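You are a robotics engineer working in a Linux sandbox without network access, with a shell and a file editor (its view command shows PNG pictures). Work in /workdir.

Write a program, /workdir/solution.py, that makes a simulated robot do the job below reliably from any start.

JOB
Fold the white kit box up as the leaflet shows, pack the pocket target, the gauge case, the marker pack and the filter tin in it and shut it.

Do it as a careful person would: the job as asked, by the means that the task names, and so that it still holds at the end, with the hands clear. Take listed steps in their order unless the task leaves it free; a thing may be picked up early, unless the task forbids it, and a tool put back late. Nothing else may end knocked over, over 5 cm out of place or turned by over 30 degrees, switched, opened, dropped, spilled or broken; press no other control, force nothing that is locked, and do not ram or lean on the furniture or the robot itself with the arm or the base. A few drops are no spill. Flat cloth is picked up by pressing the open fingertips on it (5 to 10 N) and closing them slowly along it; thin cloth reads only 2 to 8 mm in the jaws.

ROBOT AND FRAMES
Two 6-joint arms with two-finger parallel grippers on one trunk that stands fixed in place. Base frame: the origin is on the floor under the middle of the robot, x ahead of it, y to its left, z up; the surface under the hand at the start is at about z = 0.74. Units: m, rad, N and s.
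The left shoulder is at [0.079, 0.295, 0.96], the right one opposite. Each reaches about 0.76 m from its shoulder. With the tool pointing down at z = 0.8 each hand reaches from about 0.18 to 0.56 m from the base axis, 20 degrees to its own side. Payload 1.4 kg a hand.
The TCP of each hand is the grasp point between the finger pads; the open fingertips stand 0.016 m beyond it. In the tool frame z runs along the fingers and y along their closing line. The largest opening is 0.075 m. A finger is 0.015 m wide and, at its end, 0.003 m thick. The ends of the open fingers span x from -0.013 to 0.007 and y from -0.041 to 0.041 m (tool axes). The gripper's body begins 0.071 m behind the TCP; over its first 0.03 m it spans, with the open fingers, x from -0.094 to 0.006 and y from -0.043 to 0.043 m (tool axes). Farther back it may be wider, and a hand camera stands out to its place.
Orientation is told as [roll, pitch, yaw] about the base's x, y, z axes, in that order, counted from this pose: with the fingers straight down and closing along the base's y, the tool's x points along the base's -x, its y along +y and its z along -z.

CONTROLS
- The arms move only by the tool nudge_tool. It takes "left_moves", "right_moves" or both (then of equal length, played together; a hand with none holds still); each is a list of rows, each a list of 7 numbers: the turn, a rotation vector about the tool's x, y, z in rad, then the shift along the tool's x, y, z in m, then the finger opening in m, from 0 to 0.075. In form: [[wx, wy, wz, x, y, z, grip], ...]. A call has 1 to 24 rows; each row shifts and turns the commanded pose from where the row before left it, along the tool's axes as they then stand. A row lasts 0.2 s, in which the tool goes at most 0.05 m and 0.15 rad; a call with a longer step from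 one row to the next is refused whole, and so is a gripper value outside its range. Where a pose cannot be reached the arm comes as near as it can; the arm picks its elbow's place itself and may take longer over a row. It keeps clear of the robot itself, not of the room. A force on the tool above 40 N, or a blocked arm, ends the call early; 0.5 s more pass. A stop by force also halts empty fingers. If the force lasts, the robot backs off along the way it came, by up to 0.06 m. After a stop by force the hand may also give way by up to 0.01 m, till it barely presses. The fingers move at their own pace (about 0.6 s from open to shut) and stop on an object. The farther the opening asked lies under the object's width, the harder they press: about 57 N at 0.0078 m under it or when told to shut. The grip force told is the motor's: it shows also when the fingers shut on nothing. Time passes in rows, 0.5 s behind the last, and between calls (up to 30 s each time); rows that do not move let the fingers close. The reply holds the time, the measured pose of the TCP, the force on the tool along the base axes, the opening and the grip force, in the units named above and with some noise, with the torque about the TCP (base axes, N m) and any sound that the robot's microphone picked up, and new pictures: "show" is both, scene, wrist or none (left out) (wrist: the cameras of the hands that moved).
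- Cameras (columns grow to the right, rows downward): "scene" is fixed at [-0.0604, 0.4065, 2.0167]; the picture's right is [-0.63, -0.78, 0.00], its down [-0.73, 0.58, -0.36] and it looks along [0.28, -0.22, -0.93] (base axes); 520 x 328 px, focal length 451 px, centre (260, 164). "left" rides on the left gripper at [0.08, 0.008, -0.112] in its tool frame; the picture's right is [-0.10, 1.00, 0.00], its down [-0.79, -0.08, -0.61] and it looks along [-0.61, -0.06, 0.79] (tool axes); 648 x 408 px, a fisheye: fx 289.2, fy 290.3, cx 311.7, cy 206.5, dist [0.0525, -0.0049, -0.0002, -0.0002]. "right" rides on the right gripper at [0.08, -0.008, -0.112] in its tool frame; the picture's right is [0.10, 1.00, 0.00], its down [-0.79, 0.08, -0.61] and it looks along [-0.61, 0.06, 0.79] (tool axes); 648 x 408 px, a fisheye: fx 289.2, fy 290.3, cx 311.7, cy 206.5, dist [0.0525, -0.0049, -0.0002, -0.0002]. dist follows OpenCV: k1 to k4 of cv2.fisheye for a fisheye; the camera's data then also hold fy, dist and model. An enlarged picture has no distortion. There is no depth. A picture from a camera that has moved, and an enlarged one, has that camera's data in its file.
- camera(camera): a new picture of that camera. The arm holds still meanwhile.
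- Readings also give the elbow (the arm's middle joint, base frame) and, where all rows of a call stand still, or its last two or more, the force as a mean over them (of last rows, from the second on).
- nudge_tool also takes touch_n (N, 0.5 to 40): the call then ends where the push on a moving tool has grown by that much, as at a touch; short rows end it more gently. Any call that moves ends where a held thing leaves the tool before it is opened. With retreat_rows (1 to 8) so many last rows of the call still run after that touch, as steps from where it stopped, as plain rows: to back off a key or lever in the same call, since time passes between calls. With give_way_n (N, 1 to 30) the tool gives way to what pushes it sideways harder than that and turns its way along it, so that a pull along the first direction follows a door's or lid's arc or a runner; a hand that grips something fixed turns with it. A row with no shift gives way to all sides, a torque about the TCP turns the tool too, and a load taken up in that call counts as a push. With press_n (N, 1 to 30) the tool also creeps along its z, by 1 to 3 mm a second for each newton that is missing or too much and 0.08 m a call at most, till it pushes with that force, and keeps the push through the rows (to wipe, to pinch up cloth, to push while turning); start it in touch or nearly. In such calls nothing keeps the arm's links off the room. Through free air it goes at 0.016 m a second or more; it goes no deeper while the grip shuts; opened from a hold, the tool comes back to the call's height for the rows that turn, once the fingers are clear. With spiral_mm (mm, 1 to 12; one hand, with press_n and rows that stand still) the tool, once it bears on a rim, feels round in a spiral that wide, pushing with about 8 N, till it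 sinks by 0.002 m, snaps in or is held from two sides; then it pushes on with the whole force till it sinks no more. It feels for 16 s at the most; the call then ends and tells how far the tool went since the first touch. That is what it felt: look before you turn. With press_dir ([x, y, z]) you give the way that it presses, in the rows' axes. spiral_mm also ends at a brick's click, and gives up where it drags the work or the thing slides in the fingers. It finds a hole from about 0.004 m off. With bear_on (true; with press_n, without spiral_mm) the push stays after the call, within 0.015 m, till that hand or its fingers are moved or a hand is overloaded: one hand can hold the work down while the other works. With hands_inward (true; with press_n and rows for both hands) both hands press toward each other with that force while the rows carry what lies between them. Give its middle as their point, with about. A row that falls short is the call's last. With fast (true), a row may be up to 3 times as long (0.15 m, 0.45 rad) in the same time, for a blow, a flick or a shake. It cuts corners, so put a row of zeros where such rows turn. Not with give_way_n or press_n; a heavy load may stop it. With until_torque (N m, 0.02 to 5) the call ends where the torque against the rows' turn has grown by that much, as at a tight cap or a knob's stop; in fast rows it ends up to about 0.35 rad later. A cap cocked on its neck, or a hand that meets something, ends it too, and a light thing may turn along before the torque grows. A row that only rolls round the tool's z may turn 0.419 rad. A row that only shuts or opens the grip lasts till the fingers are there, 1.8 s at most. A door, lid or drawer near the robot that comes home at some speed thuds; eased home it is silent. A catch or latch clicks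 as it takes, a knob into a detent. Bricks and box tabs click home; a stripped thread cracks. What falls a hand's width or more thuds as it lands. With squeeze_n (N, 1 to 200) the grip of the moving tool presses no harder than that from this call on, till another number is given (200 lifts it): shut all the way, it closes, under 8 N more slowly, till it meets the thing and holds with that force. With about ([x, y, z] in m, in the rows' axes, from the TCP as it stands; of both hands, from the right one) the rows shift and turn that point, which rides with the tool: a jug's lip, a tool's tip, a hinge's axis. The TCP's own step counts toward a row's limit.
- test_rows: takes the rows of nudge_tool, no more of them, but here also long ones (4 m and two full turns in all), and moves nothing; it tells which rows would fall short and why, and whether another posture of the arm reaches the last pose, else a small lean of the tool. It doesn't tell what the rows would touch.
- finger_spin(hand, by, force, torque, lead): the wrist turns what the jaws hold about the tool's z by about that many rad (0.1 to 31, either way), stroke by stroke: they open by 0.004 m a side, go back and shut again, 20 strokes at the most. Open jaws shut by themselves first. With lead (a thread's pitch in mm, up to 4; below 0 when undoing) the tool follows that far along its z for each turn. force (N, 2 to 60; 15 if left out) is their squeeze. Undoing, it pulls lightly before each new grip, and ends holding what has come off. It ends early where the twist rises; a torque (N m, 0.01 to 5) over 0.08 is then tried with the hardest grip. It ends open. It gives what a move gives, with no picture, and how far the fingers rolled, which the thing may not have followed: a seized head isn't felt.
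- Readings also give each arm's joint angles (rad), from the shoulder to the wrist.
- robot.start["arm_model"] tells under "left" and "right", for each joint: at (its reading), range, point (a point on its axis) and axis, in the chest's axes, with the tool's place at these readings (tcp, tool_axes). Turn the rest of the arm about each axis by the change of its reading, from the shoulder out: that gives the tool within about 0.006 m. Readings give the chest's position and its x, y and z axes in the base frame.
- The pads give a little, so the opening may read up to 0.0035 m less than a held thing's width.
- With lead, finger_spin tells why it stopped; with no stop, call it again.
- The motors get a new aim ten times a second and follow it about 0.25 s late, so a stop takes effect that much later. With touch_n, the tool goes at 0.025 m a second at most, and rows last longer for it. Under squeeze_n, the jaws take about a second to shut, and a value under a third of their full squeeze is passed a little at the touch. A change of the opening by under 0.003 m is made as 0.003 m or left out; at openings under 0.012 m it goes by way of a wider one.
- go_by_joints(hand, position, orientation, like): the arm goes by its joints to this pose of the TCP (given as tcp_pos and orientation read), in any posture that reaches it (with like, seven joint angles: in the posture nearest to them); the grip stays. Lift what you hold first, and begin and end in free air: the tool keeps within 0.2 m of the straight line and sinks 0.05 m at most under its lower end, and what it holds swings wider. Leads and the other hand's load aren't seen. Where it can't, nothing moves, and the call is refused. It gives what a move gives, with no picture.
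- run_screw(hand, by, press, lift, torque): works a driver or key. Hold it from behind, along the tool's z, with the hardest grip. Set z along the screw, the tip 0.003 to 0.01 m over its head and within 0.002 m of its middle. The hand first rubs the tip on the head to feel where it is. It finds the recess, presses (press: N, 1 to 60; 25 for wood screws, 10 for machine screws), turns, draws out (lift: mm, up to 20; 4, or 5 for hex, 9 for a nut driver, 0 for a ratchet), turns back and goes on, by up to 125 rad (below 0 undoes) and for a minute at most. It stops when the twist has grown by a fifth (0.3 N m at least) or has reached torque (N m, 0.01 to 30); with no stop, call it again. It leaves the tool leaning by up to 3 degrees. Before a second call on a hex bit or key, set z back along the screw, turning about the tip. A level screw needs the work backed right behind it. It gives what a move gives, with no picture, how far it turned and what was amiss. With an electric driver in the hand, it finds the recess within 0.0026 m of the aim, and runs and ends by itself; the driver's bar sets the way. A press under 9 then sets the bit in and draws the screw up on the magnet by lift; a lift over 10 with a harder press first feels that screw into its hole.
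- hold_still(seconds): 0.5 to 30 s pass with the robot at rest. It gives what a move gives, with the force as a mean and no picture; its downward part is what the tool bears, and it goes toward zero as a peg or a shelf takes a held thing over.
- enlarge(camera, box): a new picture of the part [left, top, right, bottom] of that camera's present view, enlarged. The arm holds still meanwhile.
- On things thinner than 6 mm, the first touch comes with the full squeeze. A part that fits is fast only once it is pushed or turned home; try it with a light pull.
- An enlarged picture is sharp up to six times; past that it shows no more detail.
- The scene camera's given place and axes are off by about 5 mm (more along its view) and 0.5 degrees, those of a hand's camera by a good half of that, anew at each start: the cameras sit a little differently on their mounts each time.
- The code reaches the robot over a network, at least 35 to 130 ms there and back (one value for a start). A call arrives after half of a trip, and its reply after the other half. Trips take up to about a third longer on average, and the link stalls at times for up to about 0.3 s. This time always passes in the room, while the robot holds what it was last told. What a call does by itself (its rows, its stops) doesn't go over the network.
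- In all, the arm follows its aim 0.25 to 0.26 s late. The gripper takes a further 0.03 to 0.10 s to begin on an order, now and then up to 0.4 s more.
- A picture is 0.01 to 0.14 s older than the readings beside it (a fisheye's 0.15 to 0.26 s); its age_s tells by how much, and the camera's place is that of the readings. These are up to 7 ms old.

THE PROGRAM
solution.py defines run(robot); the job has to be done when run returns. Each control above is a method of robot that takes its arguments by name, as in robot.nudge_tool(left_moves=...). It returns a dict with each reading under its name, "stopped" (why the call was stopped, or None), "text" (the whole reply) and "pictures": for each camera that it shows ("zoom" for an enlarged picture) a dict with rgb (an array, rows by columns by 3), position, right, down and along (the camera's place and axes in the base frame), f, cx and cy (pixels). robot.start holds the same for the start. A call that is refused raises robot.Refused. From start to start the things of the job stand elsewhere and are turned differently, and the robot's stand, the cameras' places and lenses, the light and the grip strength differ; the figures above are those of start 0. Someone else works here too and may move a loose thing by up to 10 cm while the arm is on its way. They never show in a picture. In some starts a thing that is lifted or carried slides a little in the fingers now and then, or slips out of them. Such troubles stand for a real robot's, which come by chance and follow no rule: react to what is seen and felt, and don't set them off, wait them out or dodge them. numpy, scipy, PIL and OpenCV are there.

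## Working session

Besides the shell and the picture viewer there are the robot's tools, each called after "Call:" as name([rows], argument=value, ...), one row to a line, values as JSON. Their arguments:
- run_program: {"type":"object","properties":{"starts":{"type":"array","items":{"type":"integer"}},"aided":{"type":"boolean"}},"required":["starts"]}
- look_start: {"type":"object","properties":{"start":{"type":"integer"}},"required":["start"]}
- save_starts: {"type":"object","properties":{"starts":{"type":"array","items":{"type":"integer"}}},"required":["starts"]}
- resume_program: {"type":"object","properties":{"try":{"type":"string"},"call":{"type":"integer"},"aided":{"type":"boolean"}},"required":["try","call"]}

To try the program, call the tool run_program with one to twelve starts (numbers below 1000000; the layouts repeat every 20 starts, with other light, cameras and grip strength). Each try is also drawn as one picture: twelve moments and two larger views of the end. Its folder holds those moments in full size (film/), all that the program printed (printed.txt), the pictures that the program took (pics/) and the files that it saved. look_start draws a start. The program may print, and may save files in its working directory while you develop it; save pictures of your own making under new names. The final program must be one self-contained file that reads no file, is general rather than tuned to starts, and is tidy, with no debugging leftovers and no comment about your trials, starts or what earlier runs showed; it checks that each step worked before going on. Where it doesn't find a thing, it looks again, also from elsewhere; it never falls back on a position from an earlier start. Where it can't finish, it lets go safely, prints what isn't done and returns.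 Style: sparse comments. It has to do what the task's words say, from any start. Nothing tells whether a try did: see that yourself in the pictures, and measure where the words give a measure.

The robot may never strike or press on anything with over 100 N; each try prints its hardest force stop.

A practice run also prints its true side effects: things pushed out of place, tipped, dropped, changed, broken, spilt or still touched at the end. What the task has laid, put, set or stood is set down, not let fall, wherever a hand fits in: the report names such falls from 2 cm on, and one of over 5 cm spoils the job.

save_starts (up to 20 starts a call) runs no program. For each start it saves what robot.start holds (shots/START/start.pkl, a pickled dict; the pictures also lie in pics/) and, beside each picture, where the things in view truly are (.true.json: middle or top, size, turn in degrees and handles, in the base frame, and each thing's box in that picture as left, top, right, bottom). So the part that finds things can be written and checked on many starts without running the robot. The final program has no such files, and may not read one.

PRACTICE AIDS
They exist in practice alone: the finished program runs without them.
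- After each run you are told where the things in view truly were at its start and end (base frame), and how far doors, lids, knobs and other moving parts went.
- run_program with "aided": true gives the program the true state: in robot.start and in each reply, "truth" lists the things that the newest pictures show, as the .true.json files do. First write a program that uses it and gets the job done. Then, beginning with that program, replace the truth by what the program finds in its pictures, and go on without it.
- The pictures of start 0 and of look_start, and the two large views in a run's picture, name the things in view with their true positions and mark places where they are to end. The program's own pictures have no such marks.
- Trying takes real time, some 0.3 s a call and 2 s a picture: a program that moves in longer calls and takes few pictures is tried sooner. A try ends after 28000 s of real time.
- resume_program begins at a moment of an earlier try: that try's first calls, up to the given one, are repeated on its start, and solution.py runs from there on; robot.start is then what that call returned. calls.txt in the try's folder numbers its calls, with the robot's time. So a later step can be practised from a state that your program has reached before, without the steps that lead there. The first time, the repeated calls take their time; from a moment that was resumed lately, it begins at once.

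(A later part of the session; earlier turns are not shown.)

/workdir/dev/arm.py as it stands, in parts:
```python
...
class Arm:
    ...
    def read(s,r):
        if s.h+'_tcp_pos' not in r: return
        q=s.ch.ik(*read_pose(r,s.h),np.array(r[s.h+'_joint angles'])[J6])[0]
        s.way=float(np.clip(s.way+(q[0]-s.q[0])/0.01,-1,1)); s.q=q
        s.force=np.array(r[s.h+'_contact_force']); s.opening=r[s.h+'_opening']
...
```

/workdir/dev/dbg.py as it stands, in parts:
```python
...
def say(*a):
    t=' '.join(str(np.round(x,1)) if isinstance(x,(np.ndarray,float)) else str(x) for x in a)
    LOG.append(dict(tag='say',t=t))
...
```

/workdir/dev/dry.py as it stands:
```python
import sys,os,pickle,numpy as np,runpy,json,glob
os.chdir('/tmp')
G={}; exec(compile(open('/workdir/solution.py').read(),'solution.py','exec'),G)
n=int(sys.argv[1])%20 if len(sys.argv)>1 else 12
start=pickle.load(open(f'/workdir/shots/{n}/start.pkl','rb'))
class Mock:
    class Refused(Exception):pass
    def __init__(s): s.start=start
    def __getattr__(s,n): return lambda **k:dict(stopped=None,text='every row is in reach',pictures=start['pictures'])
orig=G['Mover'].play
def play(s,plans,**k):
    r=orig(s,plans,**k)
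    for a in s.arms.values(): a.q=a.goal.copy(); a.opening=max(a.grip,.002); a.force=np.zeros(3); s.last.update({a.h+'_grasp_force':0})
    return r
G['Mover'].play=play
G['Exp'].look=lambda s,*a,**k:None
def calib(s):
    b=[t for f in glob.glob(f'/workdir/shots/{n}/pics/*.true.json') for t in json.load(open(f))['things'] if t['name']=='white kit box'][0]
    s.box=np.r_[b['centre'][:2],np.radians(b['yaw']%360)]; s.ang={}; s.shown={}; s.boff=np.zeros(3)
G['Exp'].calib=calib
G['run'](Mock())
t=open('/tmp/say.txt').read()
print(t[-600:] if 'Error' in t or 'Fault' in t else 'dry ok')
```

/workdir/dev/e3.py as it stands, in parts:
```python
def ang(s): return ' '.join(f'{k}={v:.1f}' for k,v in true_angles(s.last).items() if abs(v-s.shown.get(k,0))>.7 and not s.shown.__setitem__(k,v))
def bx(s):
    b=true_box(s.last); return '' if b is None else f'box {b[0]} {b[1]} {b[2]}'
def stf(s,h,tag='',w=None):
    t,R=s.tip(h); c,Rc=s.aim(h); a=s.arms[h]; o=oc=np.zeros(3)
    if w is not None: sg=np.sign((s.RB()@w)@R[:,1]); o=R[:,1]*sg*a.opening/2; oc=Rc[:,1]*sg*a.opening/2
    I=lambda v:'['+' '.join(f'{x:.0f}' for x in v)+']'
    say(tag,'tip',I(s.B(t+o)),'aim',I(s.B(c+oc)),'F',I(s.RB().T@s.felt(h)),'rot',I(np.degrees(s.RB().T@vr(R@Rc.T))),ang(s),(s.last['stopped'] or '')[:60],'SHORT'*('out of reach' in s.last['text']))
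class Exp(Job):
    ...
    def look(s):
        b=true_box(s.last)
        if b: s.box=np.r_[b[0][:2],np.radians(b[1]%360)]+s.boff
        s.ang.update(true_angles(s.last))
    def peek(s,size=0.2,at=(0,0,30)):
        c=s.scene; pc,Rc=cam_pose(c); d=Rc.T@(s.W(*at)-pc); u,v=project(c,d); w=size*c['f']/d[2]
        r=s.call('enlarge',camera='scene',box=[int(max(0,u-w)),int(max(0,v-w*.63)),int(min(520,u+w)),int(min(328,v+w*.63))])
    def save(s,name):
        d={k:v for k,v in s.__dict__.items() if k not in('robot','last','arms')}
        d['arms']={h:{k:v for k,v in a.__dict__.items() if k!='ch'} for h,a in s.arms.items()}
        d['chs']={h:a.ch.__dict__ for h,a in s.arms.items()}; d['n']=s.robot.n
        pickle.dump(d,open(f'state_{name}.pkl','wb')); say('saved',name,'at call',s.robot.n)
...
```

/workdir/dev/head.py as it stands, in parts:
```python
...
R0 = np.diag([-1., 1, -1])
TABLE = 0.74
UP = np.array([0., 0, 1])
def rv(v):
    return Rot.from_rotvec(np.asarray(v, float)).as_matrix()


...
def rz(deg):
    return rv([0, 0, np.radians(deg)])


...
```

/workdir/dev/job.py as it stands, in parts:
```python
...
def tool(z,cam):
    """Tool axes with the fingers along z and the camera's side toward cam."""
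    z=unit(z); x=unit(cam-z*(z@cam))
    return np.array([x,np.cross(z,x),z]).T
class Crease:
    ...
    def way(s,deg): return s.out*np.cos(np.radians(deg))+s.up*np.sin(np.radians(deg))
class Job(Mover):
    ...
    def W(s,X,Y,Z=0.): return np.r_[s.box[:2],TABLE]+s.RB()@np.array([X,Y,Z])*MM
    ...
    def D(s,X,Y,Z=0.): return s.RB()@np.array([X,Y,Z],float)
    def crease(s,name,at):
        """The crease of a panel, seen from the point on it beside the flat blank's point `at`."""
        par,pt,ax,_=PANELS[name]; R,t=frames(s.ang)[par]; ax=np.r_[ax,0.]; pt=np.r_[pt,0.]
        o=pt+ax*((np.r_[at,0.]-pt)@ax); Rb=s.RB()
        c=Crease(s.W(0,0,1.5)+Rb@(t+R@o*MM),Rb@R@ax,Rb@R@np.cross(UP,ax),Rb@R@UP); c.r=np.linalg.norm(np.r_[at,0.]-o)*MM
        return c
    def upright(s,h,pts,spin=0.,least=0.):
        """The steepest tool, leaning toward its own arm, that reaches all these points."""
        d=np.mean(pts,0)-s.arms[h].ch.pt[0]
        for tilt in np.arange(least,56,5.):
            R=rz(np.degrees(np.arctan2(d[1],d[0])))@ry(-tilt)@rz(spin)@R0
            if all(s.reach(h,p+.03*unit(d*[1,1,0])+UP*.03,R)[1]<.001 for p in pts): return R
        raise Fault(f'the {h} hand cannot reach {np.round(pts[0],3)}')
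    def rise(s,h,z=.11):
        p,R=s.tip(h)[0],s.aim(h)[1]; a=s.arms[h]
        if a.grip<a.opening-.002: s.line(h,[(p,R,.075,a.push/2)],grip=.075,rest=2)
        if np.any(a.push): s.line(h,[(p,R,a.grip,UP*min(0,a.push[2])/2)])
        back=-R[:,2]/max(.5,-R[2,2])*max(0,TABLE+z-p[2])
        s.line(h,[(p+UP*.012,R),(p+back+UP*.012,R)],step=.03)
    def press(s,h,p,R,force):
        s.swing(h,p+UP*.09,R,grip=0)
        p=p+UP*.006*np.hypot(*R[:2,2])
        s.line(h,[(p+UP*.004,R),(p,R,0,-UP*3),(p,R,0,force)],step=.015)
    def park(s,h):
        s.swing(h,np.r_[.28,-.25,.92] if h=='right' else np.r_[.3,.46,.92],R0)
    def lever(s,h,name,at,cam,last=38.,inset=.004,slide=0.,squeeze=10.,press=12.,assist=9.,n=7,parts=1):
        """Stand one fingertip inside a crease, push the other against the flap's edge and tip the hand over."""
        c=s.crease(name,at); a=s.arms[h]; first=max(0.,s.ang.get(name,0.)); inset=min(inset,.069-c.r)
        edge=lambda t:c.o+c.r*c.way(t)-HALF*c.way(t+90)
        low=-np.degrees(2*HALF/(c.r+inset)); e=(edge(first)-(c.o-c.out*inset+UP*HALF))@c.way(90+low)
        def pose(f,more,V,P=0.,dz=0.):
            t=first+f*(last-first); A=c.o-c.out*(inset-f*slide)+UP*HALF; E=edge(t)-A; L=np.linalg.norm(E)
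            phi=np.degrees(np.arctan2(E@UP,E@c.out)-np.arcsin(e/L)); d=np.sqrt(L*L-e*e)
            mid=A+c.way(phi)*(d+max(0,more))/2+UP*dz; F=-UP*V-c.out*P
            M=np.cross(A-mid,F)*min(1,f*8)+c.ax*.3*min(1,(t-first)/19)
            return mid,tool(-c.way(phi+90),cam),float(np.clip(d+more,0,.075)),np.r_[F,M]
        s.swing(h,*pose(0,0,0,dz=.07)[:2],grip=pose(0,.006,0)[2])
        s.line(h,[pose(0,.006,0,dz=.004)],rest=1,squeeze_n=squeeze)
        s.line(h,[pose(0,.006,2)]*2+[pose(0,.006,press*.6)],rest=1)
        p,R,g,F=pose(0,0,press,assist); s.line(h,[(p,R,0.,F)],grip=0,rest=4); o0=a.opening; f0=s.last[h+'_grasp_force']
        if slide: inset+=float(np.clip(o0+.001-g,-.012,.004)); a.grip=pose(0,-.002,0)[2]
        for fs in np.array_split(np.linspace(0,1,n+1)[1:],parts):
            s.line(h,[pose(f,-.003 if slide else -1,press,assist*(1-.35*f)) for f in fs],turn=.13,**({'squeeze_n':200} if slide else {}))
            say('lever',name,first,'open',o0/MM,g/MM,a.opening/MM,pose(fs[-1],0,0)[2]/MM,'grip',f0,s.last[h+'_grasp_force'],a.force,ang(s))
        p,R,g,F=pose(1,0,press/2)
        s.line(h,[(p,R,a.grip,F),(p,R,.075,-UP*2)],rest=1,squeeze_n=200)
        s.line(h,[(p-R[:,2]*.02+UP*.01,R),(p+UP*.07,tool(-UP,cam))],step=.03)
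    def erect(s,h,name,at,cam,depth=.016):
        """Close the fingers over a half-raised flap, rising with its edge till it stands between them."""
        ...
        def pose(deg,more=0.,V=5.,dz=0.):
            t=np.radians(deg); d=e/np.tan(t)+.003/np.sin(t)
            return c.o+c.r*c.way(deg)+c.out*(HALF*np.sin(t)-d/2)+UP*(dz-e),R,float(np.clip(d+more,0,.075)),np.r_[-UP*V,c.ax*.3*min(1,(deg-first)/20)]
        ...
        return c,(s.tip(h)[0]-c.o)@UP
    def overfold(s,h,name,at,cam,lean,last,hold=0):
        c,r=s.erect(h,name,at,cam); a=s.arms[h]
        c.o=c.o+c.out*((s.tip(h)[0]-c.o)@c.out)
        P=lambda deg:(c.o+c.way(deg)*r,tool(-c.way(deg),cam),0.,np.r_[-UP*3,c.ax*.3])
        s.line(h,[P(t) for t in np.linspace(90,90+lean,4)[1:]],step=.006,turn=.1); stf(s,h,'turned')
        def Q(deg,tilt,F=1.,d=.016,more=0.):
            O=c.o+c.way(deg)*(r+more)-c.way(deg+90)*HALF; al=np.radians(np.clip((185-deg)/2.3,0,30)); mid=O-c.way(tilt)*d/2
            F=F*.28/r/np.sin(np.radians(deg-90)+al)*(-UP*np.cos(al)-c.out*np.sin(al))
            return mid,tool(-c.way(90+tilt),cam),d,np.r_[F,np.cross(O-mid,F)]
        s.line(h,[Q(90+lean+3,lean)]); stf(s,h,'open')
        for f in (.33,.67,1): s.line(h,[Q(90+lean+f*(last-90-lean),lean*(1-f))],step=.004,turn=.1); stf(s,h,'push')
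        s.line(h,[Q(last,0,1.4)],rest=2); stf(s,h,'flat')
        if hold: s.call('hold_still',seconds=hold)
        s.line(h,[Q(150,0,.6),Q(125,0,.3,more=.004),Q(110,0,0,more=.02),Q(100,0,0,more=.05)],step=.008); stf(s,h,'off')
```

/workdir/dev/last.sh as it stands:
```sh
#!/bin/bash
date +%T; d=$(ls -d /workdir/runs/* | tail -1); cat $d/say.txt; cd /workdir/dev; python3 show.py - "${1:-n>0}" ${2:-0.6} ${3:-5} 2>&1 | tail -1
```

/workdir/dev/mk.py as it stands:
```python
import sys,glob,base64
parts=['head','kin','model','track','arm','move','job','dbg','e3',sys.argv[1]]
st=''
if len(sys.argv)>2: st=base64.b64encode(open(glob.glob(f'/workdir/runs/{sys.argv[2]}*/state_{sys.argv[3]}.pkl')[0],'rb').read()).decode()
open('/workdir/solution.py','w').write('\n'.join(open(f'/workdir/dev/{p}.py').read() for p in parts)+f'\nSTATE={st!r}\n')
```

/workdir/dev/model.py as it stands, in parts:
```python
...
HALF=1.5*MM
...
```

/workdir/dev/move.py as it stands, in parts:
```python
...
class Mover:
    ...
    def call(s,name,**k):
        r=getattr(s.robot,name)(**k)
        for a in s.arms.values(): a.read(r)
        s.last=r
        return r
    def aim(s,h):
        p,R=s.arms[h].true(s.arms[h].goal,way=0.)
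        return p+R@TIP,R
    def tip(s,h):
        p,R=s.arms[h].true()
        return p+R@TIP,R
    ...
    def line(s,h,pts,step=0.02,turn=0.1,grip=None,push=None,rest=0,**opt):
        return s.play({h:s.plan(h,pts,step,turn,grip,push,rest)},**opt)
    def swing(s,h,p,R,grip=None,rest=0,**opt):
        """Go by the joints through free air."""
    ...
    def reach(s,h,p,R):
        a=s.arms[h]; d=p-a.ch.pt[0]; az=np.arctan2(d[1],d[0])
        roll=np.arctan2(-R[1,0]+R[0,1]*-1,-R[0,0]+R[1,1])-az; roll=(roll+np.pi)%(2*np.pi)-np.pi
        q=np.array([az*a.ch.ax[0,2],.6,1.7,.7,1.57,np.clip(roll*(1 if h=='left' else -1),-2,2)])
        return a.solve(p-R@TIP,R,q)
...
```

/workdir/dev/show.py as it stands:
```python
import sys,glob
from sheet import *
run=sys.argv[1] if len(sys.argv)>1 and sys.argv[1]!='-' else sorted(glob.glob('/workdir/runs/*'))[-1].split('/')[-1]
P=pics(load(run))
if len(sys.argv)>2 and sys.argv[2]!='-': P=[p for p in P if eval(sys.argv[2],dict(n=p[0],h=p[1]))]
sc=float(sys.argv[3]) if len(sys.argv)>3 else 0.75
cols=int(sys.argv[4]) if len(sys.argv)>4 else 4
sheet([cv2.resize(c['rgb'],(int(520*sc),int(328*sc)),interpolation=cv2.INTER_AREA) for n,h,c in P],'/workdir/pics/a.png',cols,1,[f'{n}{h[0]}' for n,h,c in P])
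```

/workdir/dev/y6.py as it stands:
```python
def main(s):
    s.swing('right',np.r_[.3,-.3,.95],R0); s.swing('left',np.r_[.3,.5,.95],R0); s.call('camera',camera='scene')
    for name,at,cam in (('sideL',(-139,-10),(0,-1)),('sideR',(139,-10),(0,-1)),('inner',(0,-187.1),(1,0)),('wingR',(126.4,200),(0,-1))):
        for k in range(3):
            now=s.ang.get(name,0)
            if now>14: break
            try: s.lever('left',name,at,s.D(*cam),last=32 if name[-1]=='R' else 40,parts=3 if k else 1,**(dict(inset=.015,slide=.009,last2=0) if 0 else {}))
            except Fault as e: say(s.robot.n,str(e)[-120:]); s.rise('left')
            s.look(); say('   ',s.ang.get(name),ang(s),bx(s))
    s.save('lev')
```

```bash
cd /workdir/dev && ./last.sh
```

```text
01:58:07
lever sideL 0.0 open 42.4 51.6 26.8 49.9 grip 5.2 0.1 [ 3.4 -2.4  7.7] sideL=0.8
    2.7 sideL=2.7 box [0.39, 0.173, 0.741] 176.0 0
lever sideL 2.7 open 29.6 51.5 0.0 50.9 grip 9.6 4.8 [ 1.1 -0.7 10.8] sideL=0.2
lever sideL 2.7 open 29.6 51.5 0.0 50.4 grip 9.6 5.1 [ 1.1 -2.  12. ] 
lever sideL 2.7 open 29.6 51.5 0.0 49.8 grip 9.6 5.1 [ 1.2 -4.4 11.4] 
    2.8 sideL=2.8 box [0.36, 0.172, 0.741] 178.0 0
lever sideL 2.8 open 28.6 51.5 3.6 50.9 grip 1.3 0.0 [ 4.9 -2.7 12.6] sideL=0.3
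lever sideL 2.8 open 28.6 51.5 0.0 50.4 grip 1.3 35.3 [ 1.6 -2.1 12.9] 
lever sideL 2.8 open 28.6 51.5 0.0 49.8 grip 1.3 35.3 [-0.1 -1.6 11.8] 
    3.0 sideL=3.0 box [0.331, 0.171, 0.741] 179.0 0
45 each, approached as far as the arm can: row 7 (row 7: the arm would meet the robot's body; short by 0.005 m and 0.0 rad)
    0.1  box [0.331, 0.171, 0.741] 179.0 0
48 each, approached as far as the arm can: row 1 (row 1: the arm would meet the robot's body; short by 0.016 m and 0.0 rad)
    0.1  box [0.331, 0.171, 0.741] 179.0 0
50 each, approached as far as the arm can: row 2 (row 2: the arm would meet the robot's body; short by 0.005 m and 0.0 rad)
    0.1  box [0.331, 0.171, 0.741] 179.0 0
resync left [-2.   2.1 -3.7] [ 0.1  0.8 -0.1]
lever inner 0.0 open 35.1 49.7 20.5 48.0 grip 4.8 0.1 [-1.8  2.3 12.7] 
    0.3  box [0.33, 0.156, 0.742] 178.0 0
lever inner 0.3 open 35.4 49.7 33.0 49.2 grip 6.2 10.6 [-0.8  4.9 15.2] inner=11.9 top=2.9
lever inner 0.3 open 35.4 49.7 12.5 48.6 grip 6.2 0.1 [-2.8  4.3 11.2] inner=0.3 top=-0.2
lever inner 0.3 open 35.4 49.7 0.8 48.0 grip 6.2 0.1 [-2.2  2.2  8.6] 
    0.2  box [0.329, 0.148, 0.742] 178.0 0
lever inner 0.2 open 40.8 49.7 40.8 49.2 grip 12.1 12.2 [-1.4  7.4 14.7] inner=12.2 top=3.6
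lever inner 0.2 open 40.8 49.7 40.8 48.6 grip 12.1 12.1 [-0.6  6.3 14.1] inner=19.7 top=6.7
lever inner 0.2 open 40.8 49.7 40.8 48.0 grip 12.1 11.8 [-2.8  6.1 13.8] inner=30.1
    9.3 inner=9.3 top=-1.3 front=-0.9 box [0.328, 0.144, 0.742] 178.0 0
77 , approached as far as the arm can: row 12 (row 12: the arm would meet the robot's body; short by 0.014 m and 0.052 rad)
    0.1  box [0.328, 0.144, 0.742] 178.0 0
79 each, approached as far as the arm can: row 2 (row 2: the arm would meet the robot's body; short by 0.005 m and 0.0 rad)
    0.1  box [0.328, 0.144, 0.742] 178.0 0
81 each, approached as far as the arm can: row 2 (row 2: the arm would meet the robot's body; short by 0.009 m and 0.0 rad)
    0.1  box [0.328, 0.144, 0.742] 178.0 0
saved lev at call 82
```

```bash
cd /workdir/dev && python3 - <<'E'
s=open('job.py').read()
s=s.replace("squeeze=10.,press=12.,assist=9.","squeeze=11.,press=13.,assist=7.").replace("M=np.cross(A-mid,F)*min(1,f*8)","M=np.cross(A-mid,F)*min(1,.8+f*2)")
s=s.replace("pose(0,.006,press*.6)],rest=1)","pose(0,.006,press)],rest=1)").replace("assist*(1-.35*f)","assist*(1-.2*f)")
open('job.py','w').write(s)
E
sed -i "s/('wingR',(126.4,200),(0,-1))/('wingR',(126.4,190),(0,1))/; s/range(3)/range(2)/" y6.py
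python3 mk.py y6 && python3 dry.py 13 && python3 mk.py y6 026 cal
```

```text
dry ok
```

Call:
resume_program(try="026_start13", call=16, aided=true)

```text
start 13: the program ran to its end; ended at 136 s after 53 calls; force stops 0; side effects: none; picture: runs/038_start13/film.png
truly, at the start (base frame, m): white kit box middle [0.402, 0.173, 0.741], turned 176.0 degrees; pocket target middle [0.343, -0.234, 0.752], turned -90.0 degrees; white kit box inside top [0.402, 0.171, 0.743], turned 176.0 degrees; gauge case middle [0.343, -0.31, 0.754], turned -90.0 degrees; marker pack middle [0.447, -0.234, 0.753], turned -90.0 degrees; filter tin middle [0.447, -0.31, 0.753], turned -90.0 degrees; kit goods tray middle [0.395, -0.272, 0.746], turned -90.0 degrees; white kit box lid flap middle [0.377, -0.144, 0.741], turned to 0.0 degrees (shut 90.0, open 0.0); white kit box right back ear middle [0.278, 0.072, 0.741], turned to 0.0 degrees (shut 90.0, open 0.0); white kit box right lid wing middle [0.28, -0.038, 0.741], turned to 0.0 degrees (shut 90.0, open 0.0); white kit box right side middle [0.287, 0.182, 0.741], turned to 0.0 degrees (shut 90.0, open 0.0); white kit box back wall middle [0.393, 0.062, 0.741], turned to -0.0 degrees (shut 90.0, open 0.0); white kit box lid middle [0.385, -0.043, 0.741], turned to 0.0 degrees (shut 90.0, open 0.0); white kit box left lid wing middle [0.49, -0.054, 0.741], turned to 0.0 degrees (shut 90.0, open 0.0); white kit box right front ear middle [0.296, 0.294, 0.741], turned to -0.0 degrees (shut 90.0, open 0.0); white kit box left back ear middle [0.509, 0.054, 0.741], turned to 0.0 degrees (shut 90.0, open 0.0)
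truly, at the end (base frame, m): white kit box middle [0.403, 0.16, 0.742], turned 174.0 degrees; pocket target middle [0.343, -0.234, 0.752], turned -90.0 degrees; white kit box inside top [0.403, 0.158, 0.743], turned 174.0 degrees; gauge case middle [0.343, -0.31, 0.754], turned -90.0 degrees; marker pack middle [0.447, -0.234, 0.753], turned -90.0 degrees; filter tin middle [0.447, -0.31, 0.753], turned -90.0 degrees; white kit box inner wall middle [0.42, 0.324, 0.743], turned to 6.7 degrees (shut 90.0, open 0.0); white kit box wall top middle [0.417, 0.297, 0.742], turned to -1.3 degrees (shut 90.0, open 0.0); white kit box front wall middle [0.415, 0.27, 0.742], turned to -1.0 degrees (shut 90.0, open 0.0); white kit box left front ear middle [0.528, 0.26, 0.752], turned to -0.1 degrees (shut 90.0, open 0.0); white kit box right front ear middle [0.301, 0.284, 0.75], turned to 0.1 degrees (shut 90.0, open 0.0); kit goods tray middle [0.395, -0.272, 0.746], turned -90.0 degrees; white kit box left side middle [0.516, 0.148, 0.752], turned to 24.7 degrees (shut 90.0, open 0.0); white kit box right side middle [0.289, 0.172, 0.749], turned to 17.1 degrees (shut 90.0, open 0.0); white kit box lid flap middle [0.37, -0.156, 0.742], turned to 0.0 degrees (shut 90.0, open 0.0); white kit box back wall middle [0.392, 0.05, 0.742], turned to 0.2 degrees (shut 90.0, open 0.0)
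truly, parts that move: white kit box lid flap turns from 90 (shut) to 0 (open) degrees: 0 at the start, 0 to 0 on the way, 0 at the end; white kit box right back ear turns from 90 (shut) to 0 (open) degrees: 0 at the start, 0 to 0.2 on the way, 0.2 at the end; white kit box right lid wing turns from 90 (shut) to 0 (open) degrees: 0 at the start, 0 to 0.3 on the way, 0.2 at the end; white kit box right side turns from 90 (shut) to 0 (open) degrees: 0 at the start, 0 to 31.1 on the way, 17.1 at the end; white kit box back wall turns from 90 (shut) to 0 (open) degrees: -0 at the start, -0 to 0.2 on the way, 0.2 at the end; white kit box lid turns from 90 (shut) to 0 (open) degrees: 0 at the start, 0 to 0 on the way, 0 at the end; white kit box left lid wing turns from 90 (shut) to 0 (open) degrees: 0 at the start, 0 to 0 on the way, 0 at the end; white kit box right front ear turns from 90 (shut) to 0 (open) degrees: -0 at the start, -0 to 0.1 on the way, 0.1 at the end
```

```bash
cd /workdir/dev && ./last.sh
```

```text
01:59:59
lever sideL 0.0 open 51.7 51.6 29.6 49.9 grip 13.2 0.1 [ 4.1 -0.9  6.1] sideL=9.8
    9.8  box [0.399, 0.172, 0.741] 176.0 0
lever sideL 9.8 open 45.5 50.7 43.7 50.2 grip 7.8 13.8 [ 5.9 -1.  12.2] sideL=22.9
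lever sideL 9.8 open 45.5 50.7 43.7 49.7 grip 7.8 13.3 [ 6.  -1.6 11.7] sideL=30.9
lever sideL 9.8 open 45.5 50.7 43.7 49.2 grip 7.8 13.5 [ 6.3 -1.8 10.6] sideL=38.6
    25.0 sideL=25.0 box [0.397, 0.172, 0.741] 176.0 0
lever sideR 0.0 open 46.3 51.6 42.9 50.3 grip 10.4 7.3 [-5.2 -0.1 13.1] sideR=29.2
    7.7 sideR=7.7 box [0.401, 0.171, 0.741] 175.0 0
lever sideR 7.7 open 45.0 51.0 45.0 50.6 grip 7.8 7.0 [-8.   1.2 11.3] sideR=17.5
lever sideR 7.7 open 45.0 51.0 45.0 50.3 grip 7.8 7.2 [-10.2   1.1  12.7] sideR=24.0
lever sideR 7.7 open 45.0 51.0 43.9 49.9 grip 7.8 10.5 [-6.3 -0.5 12.2] sideR=31.1
    17.1 sideR=17.1 box [0.407, 0.171, 0.741] 175.0 0
lever inner 0.0 open 48.9 49.7 47.3 48.0 grip 10.4 10.9 [-1.6  4.9 13.3] inner=27.4 top=12.7
    6.8 inner=6.8 top=-1.3 front=-1.0 box [0.407, 0.169, 0.742] 175.0 0
lever inner 6.8 open 31.5 49.3 29.1 48.7 grip 5.3 11.3 [ 0.5  6.3 12.1] inner=11.5 top=-0.5
lever inner 6.8 open 31.5 49.3 13.0 48.3 grip 5.3 0.1 [-1.8  3.4  7.2] inner=4.1 top=-3.0
lever inner 6.8 open 31.5 49.3 0.0 47.7 grip 5.3 41.5 [-2.6  2.8  9.3] 
    6.7 inner=6.7 top=-1.3 box [0.403, 0.16, 0.742] 174.0 0
67 the left hand cannot reach [ 0.277 -0.018  0.812] (0.069)
    0.2  box [0.403, 0.16, 0.742] 174.0 0
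68 the left hand cannot reach [ 0.277 -0.018  0.812] (0.069)
    0.2  box [0.403, 0.16, 0.742] 174.0 0
saved lev at call 69
```

```bash
cd /workdir/dev && python3 - <<'E'
s=open('job.py').read()
s=s.replace("""p,R,g,F=pose(0,0,press,assist); s.line(h,[(p,R,0.,F)],grip=0,rest=4)""","""s.line(h,[pose(0,.006,press,assist)],rest=1)
        p,R,g,F=pose(0,0,press,assist); s.line(h,[(p,R,0.,F)],grip=0,rest=4)""").replace("inset=.004,slide","inset=.009,slide")
i=s.index('    def overfold(')
s=s[:i]+'''    def overfold(s,h,name,at,cam,lean,last,hold=0):
        c,r=s.erect(h,name,at,cam,.012); a=s.arms[h]
        c.o=c.o+c.out*((s.tip(h)[0]-c.o)@c.out)
        P=lambda deg:(c.o+c.way(deg)*r,tool(-c.way(deg),cam),0.,np.r_[-UP*4,c.ax*.3])
        s.line(h,[P(t) for t in np.linspace(90,90+lean,7)[1:]],step=.006,turn=.1); stf(s,h,f'turned {r:.4f}')
        def Q(deg,tilt,F=1.,d=.015,more=0.):
            O=c.o+c.way(deg)*(r+more)-c.way(deg+90)*HALF; al=np.radians(np.clip((180-deg)/3,0,20)); mid=O-c.way(tilt)*d/2
            F=F*.3/r/np.sin(np.radians(deg-90)+al)*(-UP*np.cos(al)-c.out*np.sin(al))
            return mid,tool(-c.way(90+tilt),cam),d,np.r_[F,np.cross(O-mid,F)]
        s.line(h,[Q(90+lean+2,lean)]); stf(s,h,'open')
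        for f in (.33,.67,1): s.line(h,[Q(90+lean+f*f*(last-90-lean),lean*(1-f)+f*15)],step=.004,turn=.1); stf(s,h,'push')
        s.line(h,[Q(last,15,1.4)],rest=2); stf(s,h,'flat')
        if hold: s.call('hold_still',seconds=hold)
        s.line(h,[Q(150,15,.6),Q(135,15,.3,more=.004),Q(125,15,0,more=.02),Q(110,15,0,more=.05)],step=.008); stf(s,h,'off')
'''
open('job.py','w').write(s)
E
cat > y7.py <<'E'
def main(s):
    s.look()
    try: s.overfold('left','sideL',(-139,-10),s.D(0,-1),58,176)
    except Fault as e: say(s.robot.n,str(e)[-120:]); s.rise('left')
    s.look(); say(s.ang,bx(s)); s.save('L')
    s.park('left'); s.peek()
E
python3 mk.py y7 038 lev
```

```text
(no output)
```

Call:
resume_program(try="038_start13", call=69, aided=true)

```text
start 13: the program ran to its end; ended at 156 s after 9 calls; force stops 0; side effects: none; picture: runs/039_start13/film.png
truly, at the start (base frame, m): white kit box middle [0.402, 0.173, 0.741], turned 176.0 degrees; pocket target middle [0.343, -0.234, 0.752], turned -90.0 degrees; white kit box inside top [0.402, 0.171, 0.743], turned 176.0 degrees; gauge case middle [0.343, -0.31, 0.754], turned -90.0 degrees; marker pack middle [0.447, -0.234, 0.753], turned -90.0 degrees; filter tin middle [0.447, -0.31, 0.753], turned -90.0 degrees; kit goods tray middle [0.395, -0.272, 0.746], turned -90.0 degrees; white kit box lid flap middle [0.377, -0.144, 0.741], turned to 0.0 degrees (shut 90.0, open 0.0); white kit box right back ear middle [0.278, 0.072, 0.741], turned to 0.0 degrees (shut 90.0, open 0.0); white kit box right lid wing middle [0.28, -0.038, 0.741], turned to 0.0 degrees (shut 90.0, open 0.0); white kit box right side middle [0.287, 0.182, 0.741], turned to 0.0 degrees (shut 90.0, open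 0.0); white kit box back wall middle [0.393, 0.062, 0.741], turned to -0.0 degrees (shut 90.0, open 0.0); white kit box lid middle [0.385, -0.043, 0.741], turned to 0.0 degrees (shut 90.0, open 0.0); white kit box left lid wing middle [0.49, -0.054, 0.741], turned to 0.0 degrees (shut 90.0, open 0.0); white kit box right front ear middle [0.296, 0.294, 0.741], turned to -0.0 degrees (shut 90.0, open 0.0); white kit box left back ear middle [0.509, 0.054, 0.741], turned to 0.0 degrees (shut 90.0, open 0.0)
truly, at the end (base frame, m): white kit box middle [0.283, 0.172, 0.742], turned 174.0 degrees; pocket target middle [0.343, -0.234, 0.752], turned -90.0 degrees; white kit box inside top [0.282, 0.171, 0.743], turned 174.0 degrees; gauge case middle [0.343, -0.31, 0.754], turned -90.0 degrees; marker pack middle [0.447, -0.234, 0.753], turned -90.0 degrees; filter tin middle [0.447, -0.31, 0.753], turned -90.0 degrees; white kit box inner wall middle [0.3, 0.337, 0.744], turned to 7.0 degrees (shut 90.0, open 0.0); kit goods tray middle [0.395, -0.272, 0.746], turned -90.0 degrees; white kit box wall top middle [0.297, 0.31, 0.742], turned to -1.1 degrees (shut 90.0, open 0.0); white kit box front wall middle [0.294, 0.283, 0.742], turned to -0.5 degrees (shut 90.0, open 0.0); white kit box left front ear middle [0.391, 0.274, 0.765], turned to 0.4 degrees (shut 90.0, open 0.0); white kit box lid flap middle [0.25, -0.143, 0.741], turned to 0.0 degrees (shut 90.0, open 0.0); white kit box right front ear middle [0.18, 0.296, 0.749], turned to 0.0 degrees (shut 90.0, open 0.0); white kit box left lid wing middle [0.365, -0.057, 0.742], turned to 0.5 degrees (shut 90.0, open 0.0); white kit box lid middle [0.26, -0.043, 0.741], turned to -0.0 degrees (shut 90.0, open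 0.0); white kit box left side middle [0.379, 0.162, 0.765], turned to 76.2 degrees (shut 90.0, open 0.0)
truly, parts that move: white kit box lid flap turns from 90 (shut) to 0 (open) degrees: 0 at the start, 0 to 0 on the way, 0 at the end; white kit box right back ear turns from 90 (shut) to 0 (open) degrees: 0 at the start, 0 to 0.2 on the way, 0.2 at the end; white kit box right lid wing turns from 90 (shut) to 0 (open) degrees: 0 at the start, 0 to 0.3 on the way, 0.2 at the end; white kit box right side turns from 90 (shut) to 0 (open) degrees: 0 at the start, 0 to 31.1 on the way, 17.1 at the end; white kit box back wall turns from 90 (shut) to 0 (open) degrees: -0 at the start, -0 to 0.2 on the way, 0.2 at the end; white kit box lid turns from 90 (shut) to 0 (open) degrees: 0 at the start, 0 to 0 on the way, -0 at the end; white kit box left lid wing turns from 90 (shut) to 0 (open) degrees: 0 at the start, 0 to 0.5 on the way, 0.5 at the end; white kit box right front ear turns from 90 (shut) to 0 (open) degrees: -0 at the start, -0 to 0.1 on the way, 0 at the end
```

```bash
cd /workdir/dev && ./last.sh
```

```text
02:02:21
at tip [-119 -11 12] aim [-119 -10 12] F [-0 -0 -1] rot [0 -0 0]   
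in 0.0330 tip [-114 -10 7] aim [-119 -10 9] F [-1 -0 -8] rot [0 -1 0] sideL=33.8 front=0.7  
up 0.0034 tip [-96 -9 29] aim [-92 -10 37] F [0 0 0] rot [1 1 0] sideL=87.7  
turned 0.0276 tip [-71 -11 14] aim [-73 -10 16] F [-0 -0 -2] rot [0 -1 -0] sideL=142.7 fearL=-9.4 bearL=-9.4  
75 stopped in row 2 (left hand): the arm was blocked; the commanded pose is now the measured one
{'sideL': 76.2, 'fearL': 0.4, 'bearL': 0.6, 'front': -0.5, 'back': 0.2, 'top': -1.1, 'inner': 7.0, 'sideR': 17.1, 'fearR': 0.0, 'bearR': 0.2, 'wingR': 0.2, 'flap': 0.0} box [0.283, 0.172, 0.742] 174.0 0
saved L at call 76
resync left [2.4 0.9 2.1] [ 1.4  4.8 -0.3]
```

```bash
cd /workdir/dev && python3 - <<'E'
s=open('job.py').read()
i=s.index('    def overfold(')
s=s[:i]+'''    def most(s,h,pose,lo,hi):
        """The largest value up to hi at which pose(value) is in reach."""
        return next((t for t in np.arange(hi,lo,-3.) if s.reach(h,*pose(t)[:2])[1]<.0005),lo)
    def overfold(s,h,name,at,cam,last):
        c,r=s.erect(h,name,at,cam,.014); a=s.arms[h]
        c.o=c.o+c.out*((s.tip(h)[0]-c.o)@c.out); r=max(r,c.r-.017)
        P=lambda deg,M=.3:(c.o+c.way(deg)*r,tool(-c.way(deg),cam),0.,np.r_[-UP*4,c.ax*M])
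        last=s.most(h,lambda t:P(t+8),90,last)
        s.line(h,[P(t) for t in np.linspace(90,last,7)[1:]],step=.006,turn=.1,rest=3); stf(s,h,f'turned {r:.4f} {last}')
        s.line(h,[P(t,.3*(t-80)/(last-80)) for t in np.linspace(last,90,5)[1:]],turn=.13)
        p,R=P(90)[:2]; s.line(h,[(p,R,.05)],grip=.05,rest=1); s.line(h,[(p+UP*.05,R)]); stf(s,h,'off')
    def ear(s,h,name,last=150.,far=.043,depth=.014):
        """Take an ear by its faces and swing it in about its crease."""
        sg=1 if name[-1]=='R' else -1; end=-1 if name[0]=='f' else 1; side='side'+name[-1]; a=s.arms[h]
        turn=sg*end; corner=s.W(sg*91.5,end*83.2,1.5); first=s.ang.get(name,0.)
        def pose(deg,wall,grip,V=0.,M=0.,dz=0.):
            Q=rv(s.D(0,-sg)*np.radians(wall-90))@rz(turn*deg); d=Q@s.D(0,end)
            R=rz(turn*deg)@tool(-UP,s.D(0,turn))
            return corner+d*far+Q@UP*(.0445-depth)+UP*dz,R,grip,np.r_[-UP*V,UP*turn*M]
        wall=min(90,s.ang[side])
        s.swing(h,*pose(first,wall,0,dz=.06)[:2],grip=.04)
        s.line(h,[pose(first,wall,.04,dz=.002)],rest=1); stf(s,h,'at')
        s.line(h,[pose(first,wall,.02,2),pose(first,(wall+90)/2,0.,3),pose(first,90,0.,4)],rest=2); stf(s,h,f'in {a.opening:.4f} {bx(s)}')
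        s.line(h,[pose(t,90,0.,4,.08) for t in np.linspace(first,last,16)[1:]],turn=.14,rest=3); stf(s,h,f'turned {bx(s)}')
        s.line(h,[pose(t,90,0.,3) for t in np.linspace(last,last*.55,6)[1:]],turn=.14)
        p,R=s.aim(h); s.line(h,[(p,R,.02)],grip=.02,rest=1); s.line(h,[(p+UP*.06,R)]); stf(s,h,f'off {bx(s)}')
'''
open('job.py','w').write(s)
E
cat > y7.py <<'E'
def main(s):
    s.look()
    for name,at,cam in (('sideL',(-139,-10),(0,-1)),('sideR',(139,-10),(0,-1))):
        s.overfold('left',name,at,s.D(*cam),150); s.look(); say(bx(s))
    s.save('sides')
    for name in ('fearL','fearR','bearR','bearL'):
        try: s.ear('left',name)
        except Fault as e: say(s.robot.n,name,str(e)[-120:]); s.rise('left')
        s.look()
    s.save('ears')
    s.park('left'); s.peek()
E
python3 mk.py y7 038 lev
```

```text
(no output)
```

Call:
resume_program(try="038_start13", call=69, aided=true)

```text
start 13: the program ran to its end; ended at 197 s after 32 calls; force stops 0; side effects: none; picture: runs/040_start13/film.png
truly, at the start (base frame, m): white kit box middle [0.402, 0.173, 0.741], turned 176.0 degrees; pocket target middle [0.343, -0.234, 0.752], turned -90.0 degrees; white kit box inside top [0.402, 0.171, 0.743], turned 176.0 degrees; gauge case middle [0.343, -0.31, 0.754], turned -90.0 degrees; marker pack middle [0.447, -0.234, 0.753], turned -90.0 degrees; filter tin middle [0.447, -0.31, 0.753], turned -90.0 degrees; kit goods tray middle [0.395, -0.272, 0.746], turned -90.0 degrees; white kit box lid flap middle [0.377, -0.144, 0.741], turned to 0.0 degrees (shut 90.0, open 0.0); white kit box right back ear middle [0.278, 0.072, 0.741], turned to 0.0 degrees (shut 90.0, open 0.0); white kit box right lid wing middle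 [0.28, -0.038, 0.741], turned to 0.0 degrees (shut 90.0, open 0.0); white kit box right side middle [0.287, 0.182, 0.741], turned to 0.0 degrees (shut 90.0, open 0.0); white kit box back wall middle [0.393, 0.062, 0.741], turned to -0.0 degrees (shut 90.0, open 0.0); white kit box lid middle [0.385, -0.043, 0.741], turned to 0.0 degrees (shut 90.0, open 0.0); white kit box left lid wing middle [0.49, -0.054, 0.741], turned to 0.0 degrees (shut 90.0, open 0.0); white kit box right front ear middle [0.296, 0.294, 0.741], turned to -0.0 degrees (shut 90.0, open 0.0); white kit box left back ear middle [0.509, 0.054, 0.741], turned to 0.0 degrees (shut 90.0, open 0.0)
truly, at the end (base frame, m): white kit box middle [0.409, 0.152, 0.742], turned 169.0 degrees; pocket target middle [0.343, -0.234, 0.752], turned -90.0 degrees; white kit box inside top [0.409, 0.151, 0.743], turned 169.0 degrees; gauge case middle [0.343, -0.31, 0.754], turned -90.0 degrees; marker pack middle [0.447, -0.234, 0.753], turned -90.0 degrees; filter tin middle [0.447, -0.31, 0.753], turned -90.0 degrees; kit goods tray middle [0.395, -0.272, 0.746], turned -90.0 degrees; white kit box right front ear middle [0.329, 0.282, 0.763], turned to 0.5 degrees (shut 90.0, open 0.0); white kit box lid flap middle [0.35, -0.159, 0.742], turned to 0.1 degrees (shut 90.0, open 0.0); white kit box inner wall middle [0.44, 0.314, 0.746], turned to 7.2 degrees (shut 90.0, open 0.0); white kit box wall top middle [0.435, 0.288, 0.742], turned to 0.6 degrees (shut 90.0, open 0.0); white kit box front wall middle [0.43, 0.261, 0.742], turned to 0.9 degrees (shut 90.0, open 0.0); white kit box lid middle [0.369, -0.06, 0.741], turned to 0.2 degrees (shut 90.0, open 0.0); white kit box right side middle [0.308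, 0.171, 0.763], turned to 61.3 degrees (shut 90.0, open 0.0); white kit box right lid wing middle [0.265, -0.044, 0.742], turned to 0.2 degrees (shut 90.0, open 0.0); white kit box left lid wing middle [0.472, -0.083, 0.742], turned to 0.1 degrees (shut 90.0, open 0.0)
truly, parts that move: white kit box lid flap turns from 90 (shut) to 0 (open) degrees: 0 at the start, 0 to 0.1 on the way, 0.1 at the end; white kit box right back ear turns from 90 (shut) to 0 (open) degrees: 0 at the start, 0 to 0.2 on the way, 0.2 at the end; white kit box right lid wing turns from 90 (shut) to 0 (open) degrees: 0 at the start, 0 to 0.2 on the way, 0.2 at the end; white kit box right side turns from 90 (shut) to 0 (open) degrees: 0 at the start, 0 to 118.7 on the way, 61.3 at the end; white kit box back wall turns from 90 (shut) to 0 (open) degrees: -0 at the start, -2.2 to 0.2 on the way, -0.2 at the end; white kit box lid turns from 90 (shut) to 0 (open) degrees: 0 at the start, 0 to 0.2 on the way, 0.2 at the end; white kit box left lid wing turns from 90 (shut) to 0 (open) degrees: 0 at the start, 0 to 0.1 on the way, 0.1 at the end; white kit box right front ear turns from 90 (shut) to 0 (open) degrees: -0 at the start, -2.1 to 0.5 on the way, 0.5 at the end
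```

```bash
cd /workdir/dev && ./last.sh
```

```text
02:05:05
at tip [-117 -11 9] aim [-116 -10 10] F [-0 -0 -1] rot [0 -0 0]   
in 0.0367 tip [-114 -10 6] aim [-116 -10 7] F [-0 -0 -7] rot [0 -1 0] sideL=29.9 front=0.3  
up 0.0044 tip [-97 -9 31] aim [-92 -10 35] F [-0 0 -1] rot [1 1 0] sideL=84.5  
turned 0.0305 150.0 tip [-67 -12 16] aim [-70 -10 17] F [-2 -0 -4] rot [-0 -0 0] sideL=142.7 fearL=-9.7 bearL=-9.7  
off tip [-96 -10 83] aim [-97 -10 82] F [0 0 1] rot [0 0 -0] sideL=74.8 fearL=-1.0 bearL=-1.3  
box [0.404, 0.16, 0.741] 173.0 0
at tip [113 -10 8] aim [113 -10 7] F [-0 -0 -2] rot [0 -0 -0]   
in 0.0481 tip [114 -9 3] aim [113 -10 4] F [-0 -0 -5] rot [1 0 0] sideR=18.2  
up 0.0021 tip [92 -9 36] aim [91 -10 37] F [1 0 -5] rot [-0 0 -0] sideR=88.5  
turned 0.0347 120.0 tip [72 -9 32] aim [75 -10 32] F [2 -0 -4] rot [-0 1 -0] sideR=118.7  
off tip [92 -12 88] aim [92 -10 86] F [-0 0 -2] rot [-0 -0 -0] sideR=61.3  
box [0.407, 0.158, 0.742] 172.0 0
saved sides at call 85
at tip [-102 -126 32] aim [-100 -126 33] F [-0 0 -0] rot [-0 -0 -0]   
in 0.0021 box [0.411, 0.157, 0.744] 172.0 2 tip [-96 -127 28] aim [-92 -126 32] F [1 -0 -2] rot [-1 1 -0] fearL=-2.3 top=-0.5 front=2.0 sideL=90.5 back=-2.2  
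88 fearL the left hand cannot reach [0.483 0.191 0.772] (0.477)
at tip [104 -125 30] aim [106 -126 30] F [-0 -1 -2] rot [0 0 0] front=0.9 fearL=-1.3 sideL=74.8 back=0.0  
in 0.0021 box [0.409, 0.152, 0.745] 169.0 2 tip [92 -127 31] aim [92 -126 32] F [0 0 -3] rot [-0 0 -0] fearR=-2.1 top=0.6 front=2.2 sideR=88.8 back=-2.2  
94 fearR the left hand cannot reach [0.349 0.211 0.772] (0.425)
97 bearR the left hand cannot reach [0.28  0.048 0.828] (0.017)
98 bearL the left hand cannot reach [0.482 0.007 0.831] (0.108)
saved ears at call 99
```

```bash
cd /workdir/dev && python3 - <<'E'
s=open('job.py').read()
s=s.replace("R=rz(turn*deg)@tool(-UP,s.D(0,turn))","R=rz(turn*deg)@tool(-UP,s.D(0,-turn))")
s+='''    def carry(s,h,name,at,cam,to):
        """Take a standing wall by its faces and slide the box to another place."""
        c,r=s.erect(h,name,at,cam,.014); p,R=c.o+c.out*((s.tip(h)[0]-c.o)@c.out)+UP*max(r,c.r-.017),tool(-UP,cam)
        b=np.r_[s.box[:2],TABLE]; b1=np.r_[to[:2],TABLE]; turn=(to[2]-s.box[2]+np.pi)%(2*np.pi)-np.pi
        Q=lambda f:rv(UP*turn*f)
        s.line(h,[(b+f*(b1-b)+Q(f)@(p-b)+UP*.001,Q(f)@R) for f in np.linspace(0,1,9)],step=.015,turn=.07,rest=1)
        p,R=s.aim(h); s.line(h,[(p,R,.05)],grip=.05,rest=1); s.line(h,[(p+UP*.05,R)]); s.box=np.array(to,float)
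'''
open('job.py','w').write(s)
E
cat > y7.py <<'E'
def main(s):
    s.look(); s.carry('left','sideL',(-139,-10),s.D(0,-1),(.375,.32,np.pi)); s.look(); say(bx(s),ang(s))
    for name in ('fearL','fearR','bearR','bearL'):
        try: s.ear('left',name)
        except Fault as e: say(s.robot.n,name,str(e)[-120:]); s.rise('left')
        s.look()
    s.save('ears')
    s.swing('left',np.r_[.25,.55,.95],R0); s.peek()
E
python3 mk.py y7 040 sides
```

```text
(no output)
```

Call:
resume_program(try="040_start13", call=85, aided=true)

```text
start 13: the program ran to its end; ended at 240 s after 32 calls; force stops 0; side effects: none; picture: runs/041_start13/film.png
truly, at the start (base frame, m): white kit box middle [0.402, 0.173, 0.741], turned 176.0 degrees; pocket target middle [0.343, -0.234, 0.752], turned -90.0 degrees; white kit box inside top [0.402, 0.171, 0.743], turned 176.0 degrees; gauge case middle [0.343, -0.31, 0.754], turned -90.0 degrees; marker pack middle [0.447, -0.234, 0.753], turned -90.0 degrees; filter tin middle [0.447, -0.31, 0.753], turned -90.0 degrees; kit goods tray middle [0.395, -0.272, 0.746], turned -90.0 degrees; white kit box lid flap middle [0.377, -0.144, 0.741], turned to 0.0 degrees (shut 90.0, open 0.0); white kit box right back ear middle [0.278, 0.072, 0.741], turned to 0.0 degrees (shut 90.0, open 0.0); white kit box right lid wing middle [0.28, -0.038, 0.741], turned to 0.0 degrees (shut 90.0, open 0.0); white kit box right side middle [0.287, 0.182, 0.741], turned to 0.0 degrees (shut 90.0, open 0.0); white kit box back wall middle [0.393, 0.062, 0.741], turned to -0.0 degrees (shut 90.0, open 0.0); white kit box lid middle [0.385, -0.043, 0.741], turned to 0.0 degrees (shut 90.0, open 0.0); white kit box left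 lid wing middle [0.49, -0.054, 0.741], turned to 0.0 degrees (shut 90.0, open 0.0); white kit box right front ear middle [0.296, 0.294, 0.741], turned to -0.0 degrees (shut 90.0, open 0.0); white kit box left back ear middle [0.509, 0.054, 0.741], turned to 0.0 degrees (shut 90.0, open 0.0)
truly, at the end (base frame, m): white kit box middle [0.382, 0.017, 0.742], turned -15.0 degrees; pocket target middle [0.343, -0.234, 0.752], turned -90.0 degrees; white kit box inside top [0.382, 0.019, 0.743], turned -15.0 degrees; gauge case middle [0.343, -0.31, 0.754], turned -90.0 degrees; marker pack middle [0.447, -0.234, 0.753], turned -90.0 degrees; filter tin middle [0.447, -0.31, 0.753], turned -90.0 degrees; kit goods tray middle [0.395, -0.272, 0.746], turned -90.0 degrees; white kit box inner wall middle [0.341, -0.142, 0.747], turned to 10.4 degrees (shut 90.0, open 0.0); white kit box wall top middle [0.347, -0.116, 0.742], turned to 1.2 degrees (shut 90.0, open 0.0); white kit box front wall middle [0.354, -0.09, 0.742], turned to 0.3 degrees (shut 90.0, open 0.0); white kit box right front ear middle [0.457, -0.118, 0.76], turned to -1.4 degrees (shut 90.0, open 0.0); white kit box left front ear middle [0.294, -0.053, 0.77], turned to 77.2 degrees (shut 90.0, open 0.0); white kit box left lid wing middle [0.335, 0.256, 0.742], turned to 0.4 degrees (shut 90.0, open 0.0); white kit box lid flap middle [0.461, 0.324, 0.742], turned to 0.1 degrees (shut 90.0, open 0.0); white kit box left side middle [0.289, 0.041, 0.765], turned to 79.8 degrees (shut 90.0, open 0.0); white kit box right side middle [0.484, -0.009, 0.761], turned to 53.5 degrees (shut 90.0, open 0.0)
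truly, parts that move: white kit box lid flap turns from 90 (shut) to 0 (open) degrees: 0 at the start, 0 to 0.1 on the way, 0.1 at the end; white kit box right back ear turns from 90 (shut) to 0 (open) degrees: 0 at the start, 0 to 0.3 on the way, 0.3 at the end; white kit box right lid wing turns from 90 (shut) to 0 (open) degrees: 0 at the start, 0 to 0.4 on the way, 0.4 at the end; white kit box right side turns from 90 (shut) to 0 (open) degrees: 0 at the start, 0 to 118.7 on the way, 53.5 at the end; white kit box back wall turns from 90 (shut) to 0 (open) degrees: -0 at the start, -1.9 to 2.4 on the way, -0.1 at the end; white kit box lid turns from 90 (shut) to 0 (open) degrees: 0 at the start, 0 to 0.4 on the way, 0 at the end; white kit box left lid wing turns from 90 (shut) to 0 (open) degrees: 0 at the start, 0 to 0.4 on the way, 0.4 at the end; white kit box right front ear turns from 90 (shut) to 0 (open) degrees: -0 at the start, -11.2 to 0.1 on the way, -1.4 at the end
```

```bash
cd /workdir/dev && ./last.sh
```

```text
02:09:46
at tip [-103 -10 36] aim [-102 -10 36] F [-0 -0 -2] rot [-0 -0 -0]   
in 0.0044 tip [-92 -10 14] aim [-102 -10 33] F [0 0 -3] rot [-0 -3 0] sideL=84.3  
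up 0.0021 tip [-91 -9 21] aim [-92 -10 35] F [-0 0 -2] rot [0 -1 0] sideL=87.5  
box [0.373, 0.319, 0.742] -180.0 0 sideL=74.8
at tip [-101 -126 34] aim [-100 -126 33] F [-0 -0 -2] rot [-0 -0 -0]   
in 0.0021 box [0.377, 0.318, 0.743] -180.0 1 tip [-96 -126 30] aim [-92 -126 32] F [0 0 -4] rot [-0 0 -0] fearL=-2.1 front=1.2 sideL=90.1 back=-1.0  
turned box [0.377, 0.318, 0.742] -180.0 0 tip [-73 -47 30] aim [-70 -46 32] F [0 0 -4] rot [-0 1 0] fearL=149.2 sideL=91.9 back=0.2  
off box [0.376, 0.317, 0.742] -179.0 0 tip [-50 -89 94] aim [-49 -89 92] F [0 -0 -4] rot [-0 -0 -0] fearL=78.0 sideL=75.0  
at tip [106 -127 31] aim [106 -126 30] F [-0 0 -2] rot [-0 -0 -0]   
in 0.0021 box [0.354, 0.299, 0.749] 169.0 5 tip [95 -129 31] aim [91 -126 32] F [-1 1 -5] rot [-0 -1 0] fearR=-11.2 top=0.5 front=5.0 sideR=89.1 back=-1.9  
104 fearR stopped in row 24 (left hand): the held thing left the tool; the commanded pose is now the measured one
106 bearR opped in row 14 (left hand): the arm was blocked (arm near the robot's body); the commanded pose is now the measured one
at tip [-104 124 35] aim [-101 126 33] F [-0 0 -2] rot [-0 0 0] back=-0.1 sideL=74.3 fearL=77.2  
in 0.0018 box [0.345, 0.247, 0.746] 128.0 3 tip [-98 123 32] aim [-92 126 32] F [0 0 -4] rot [-1 1 0] bearL=-0.4 back=2.4 sideL=91.0 sideR=53.5  
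turned box [0.381, 0.021, 0.745] -19.0 2 tip [-62 50 32] aim [-70 46 32] F [-1 -1 -4] rot [1 -1 0] bearL=3.1 sideL=91.8  
off box [0.382, 0.017, 0.742] -15.0 0 tip [-49 88 94] aim [-49 89 92] F [0 0 -1] rot [-0 0 -0] bearL=-30.6 sideL=79.8 back=-0.1  
saved ears at call 115
```

```bash
cd /workdir/dev && python3 - <<'E'
s=open('job.py').read()
s=s.replace("pose(first,wall,.02,2),pose(first,(wall+90)/2,0.,3),pose(first,90,0.,4)]","pose(first,wall,.03),pose(first,(wall+90)/2,.012),pose(first,90,0.,1)]").replace("pose(t,90,0.,4,.08)","pose(t,90,0.,1.5,.08)").replace("pose(t,90,0.,3)","pose(t,90,0.,1)")
s+='''    def hold(s,h,X,Y,force=9.,spin=0.):
        p=s.W(X,Y,3); R=s.upright(h,[p],spin,least=25); s.press(h,p,R,-UP*force)
'''
open('job.py','w').write(s)
E
cat > y7.py <<'E'
def main(s):
    s.look(); s.carry('left','sideL',(-139,-10),s.D(0,-1),(.375,.32,np.pi)); s.look(); say(bx(s),ang(s))
    s.hold('right',0,230)
    for name in ('fearL','fearR','bearR','bearL'):
        s.ear('left',name); s.look()
    s.save('ears')
    s.swing('left',np.r_[.25,.55,.95],R0); s.peek()
E
python3 mk.py y7 040 sides
```

```text
(no output)
```

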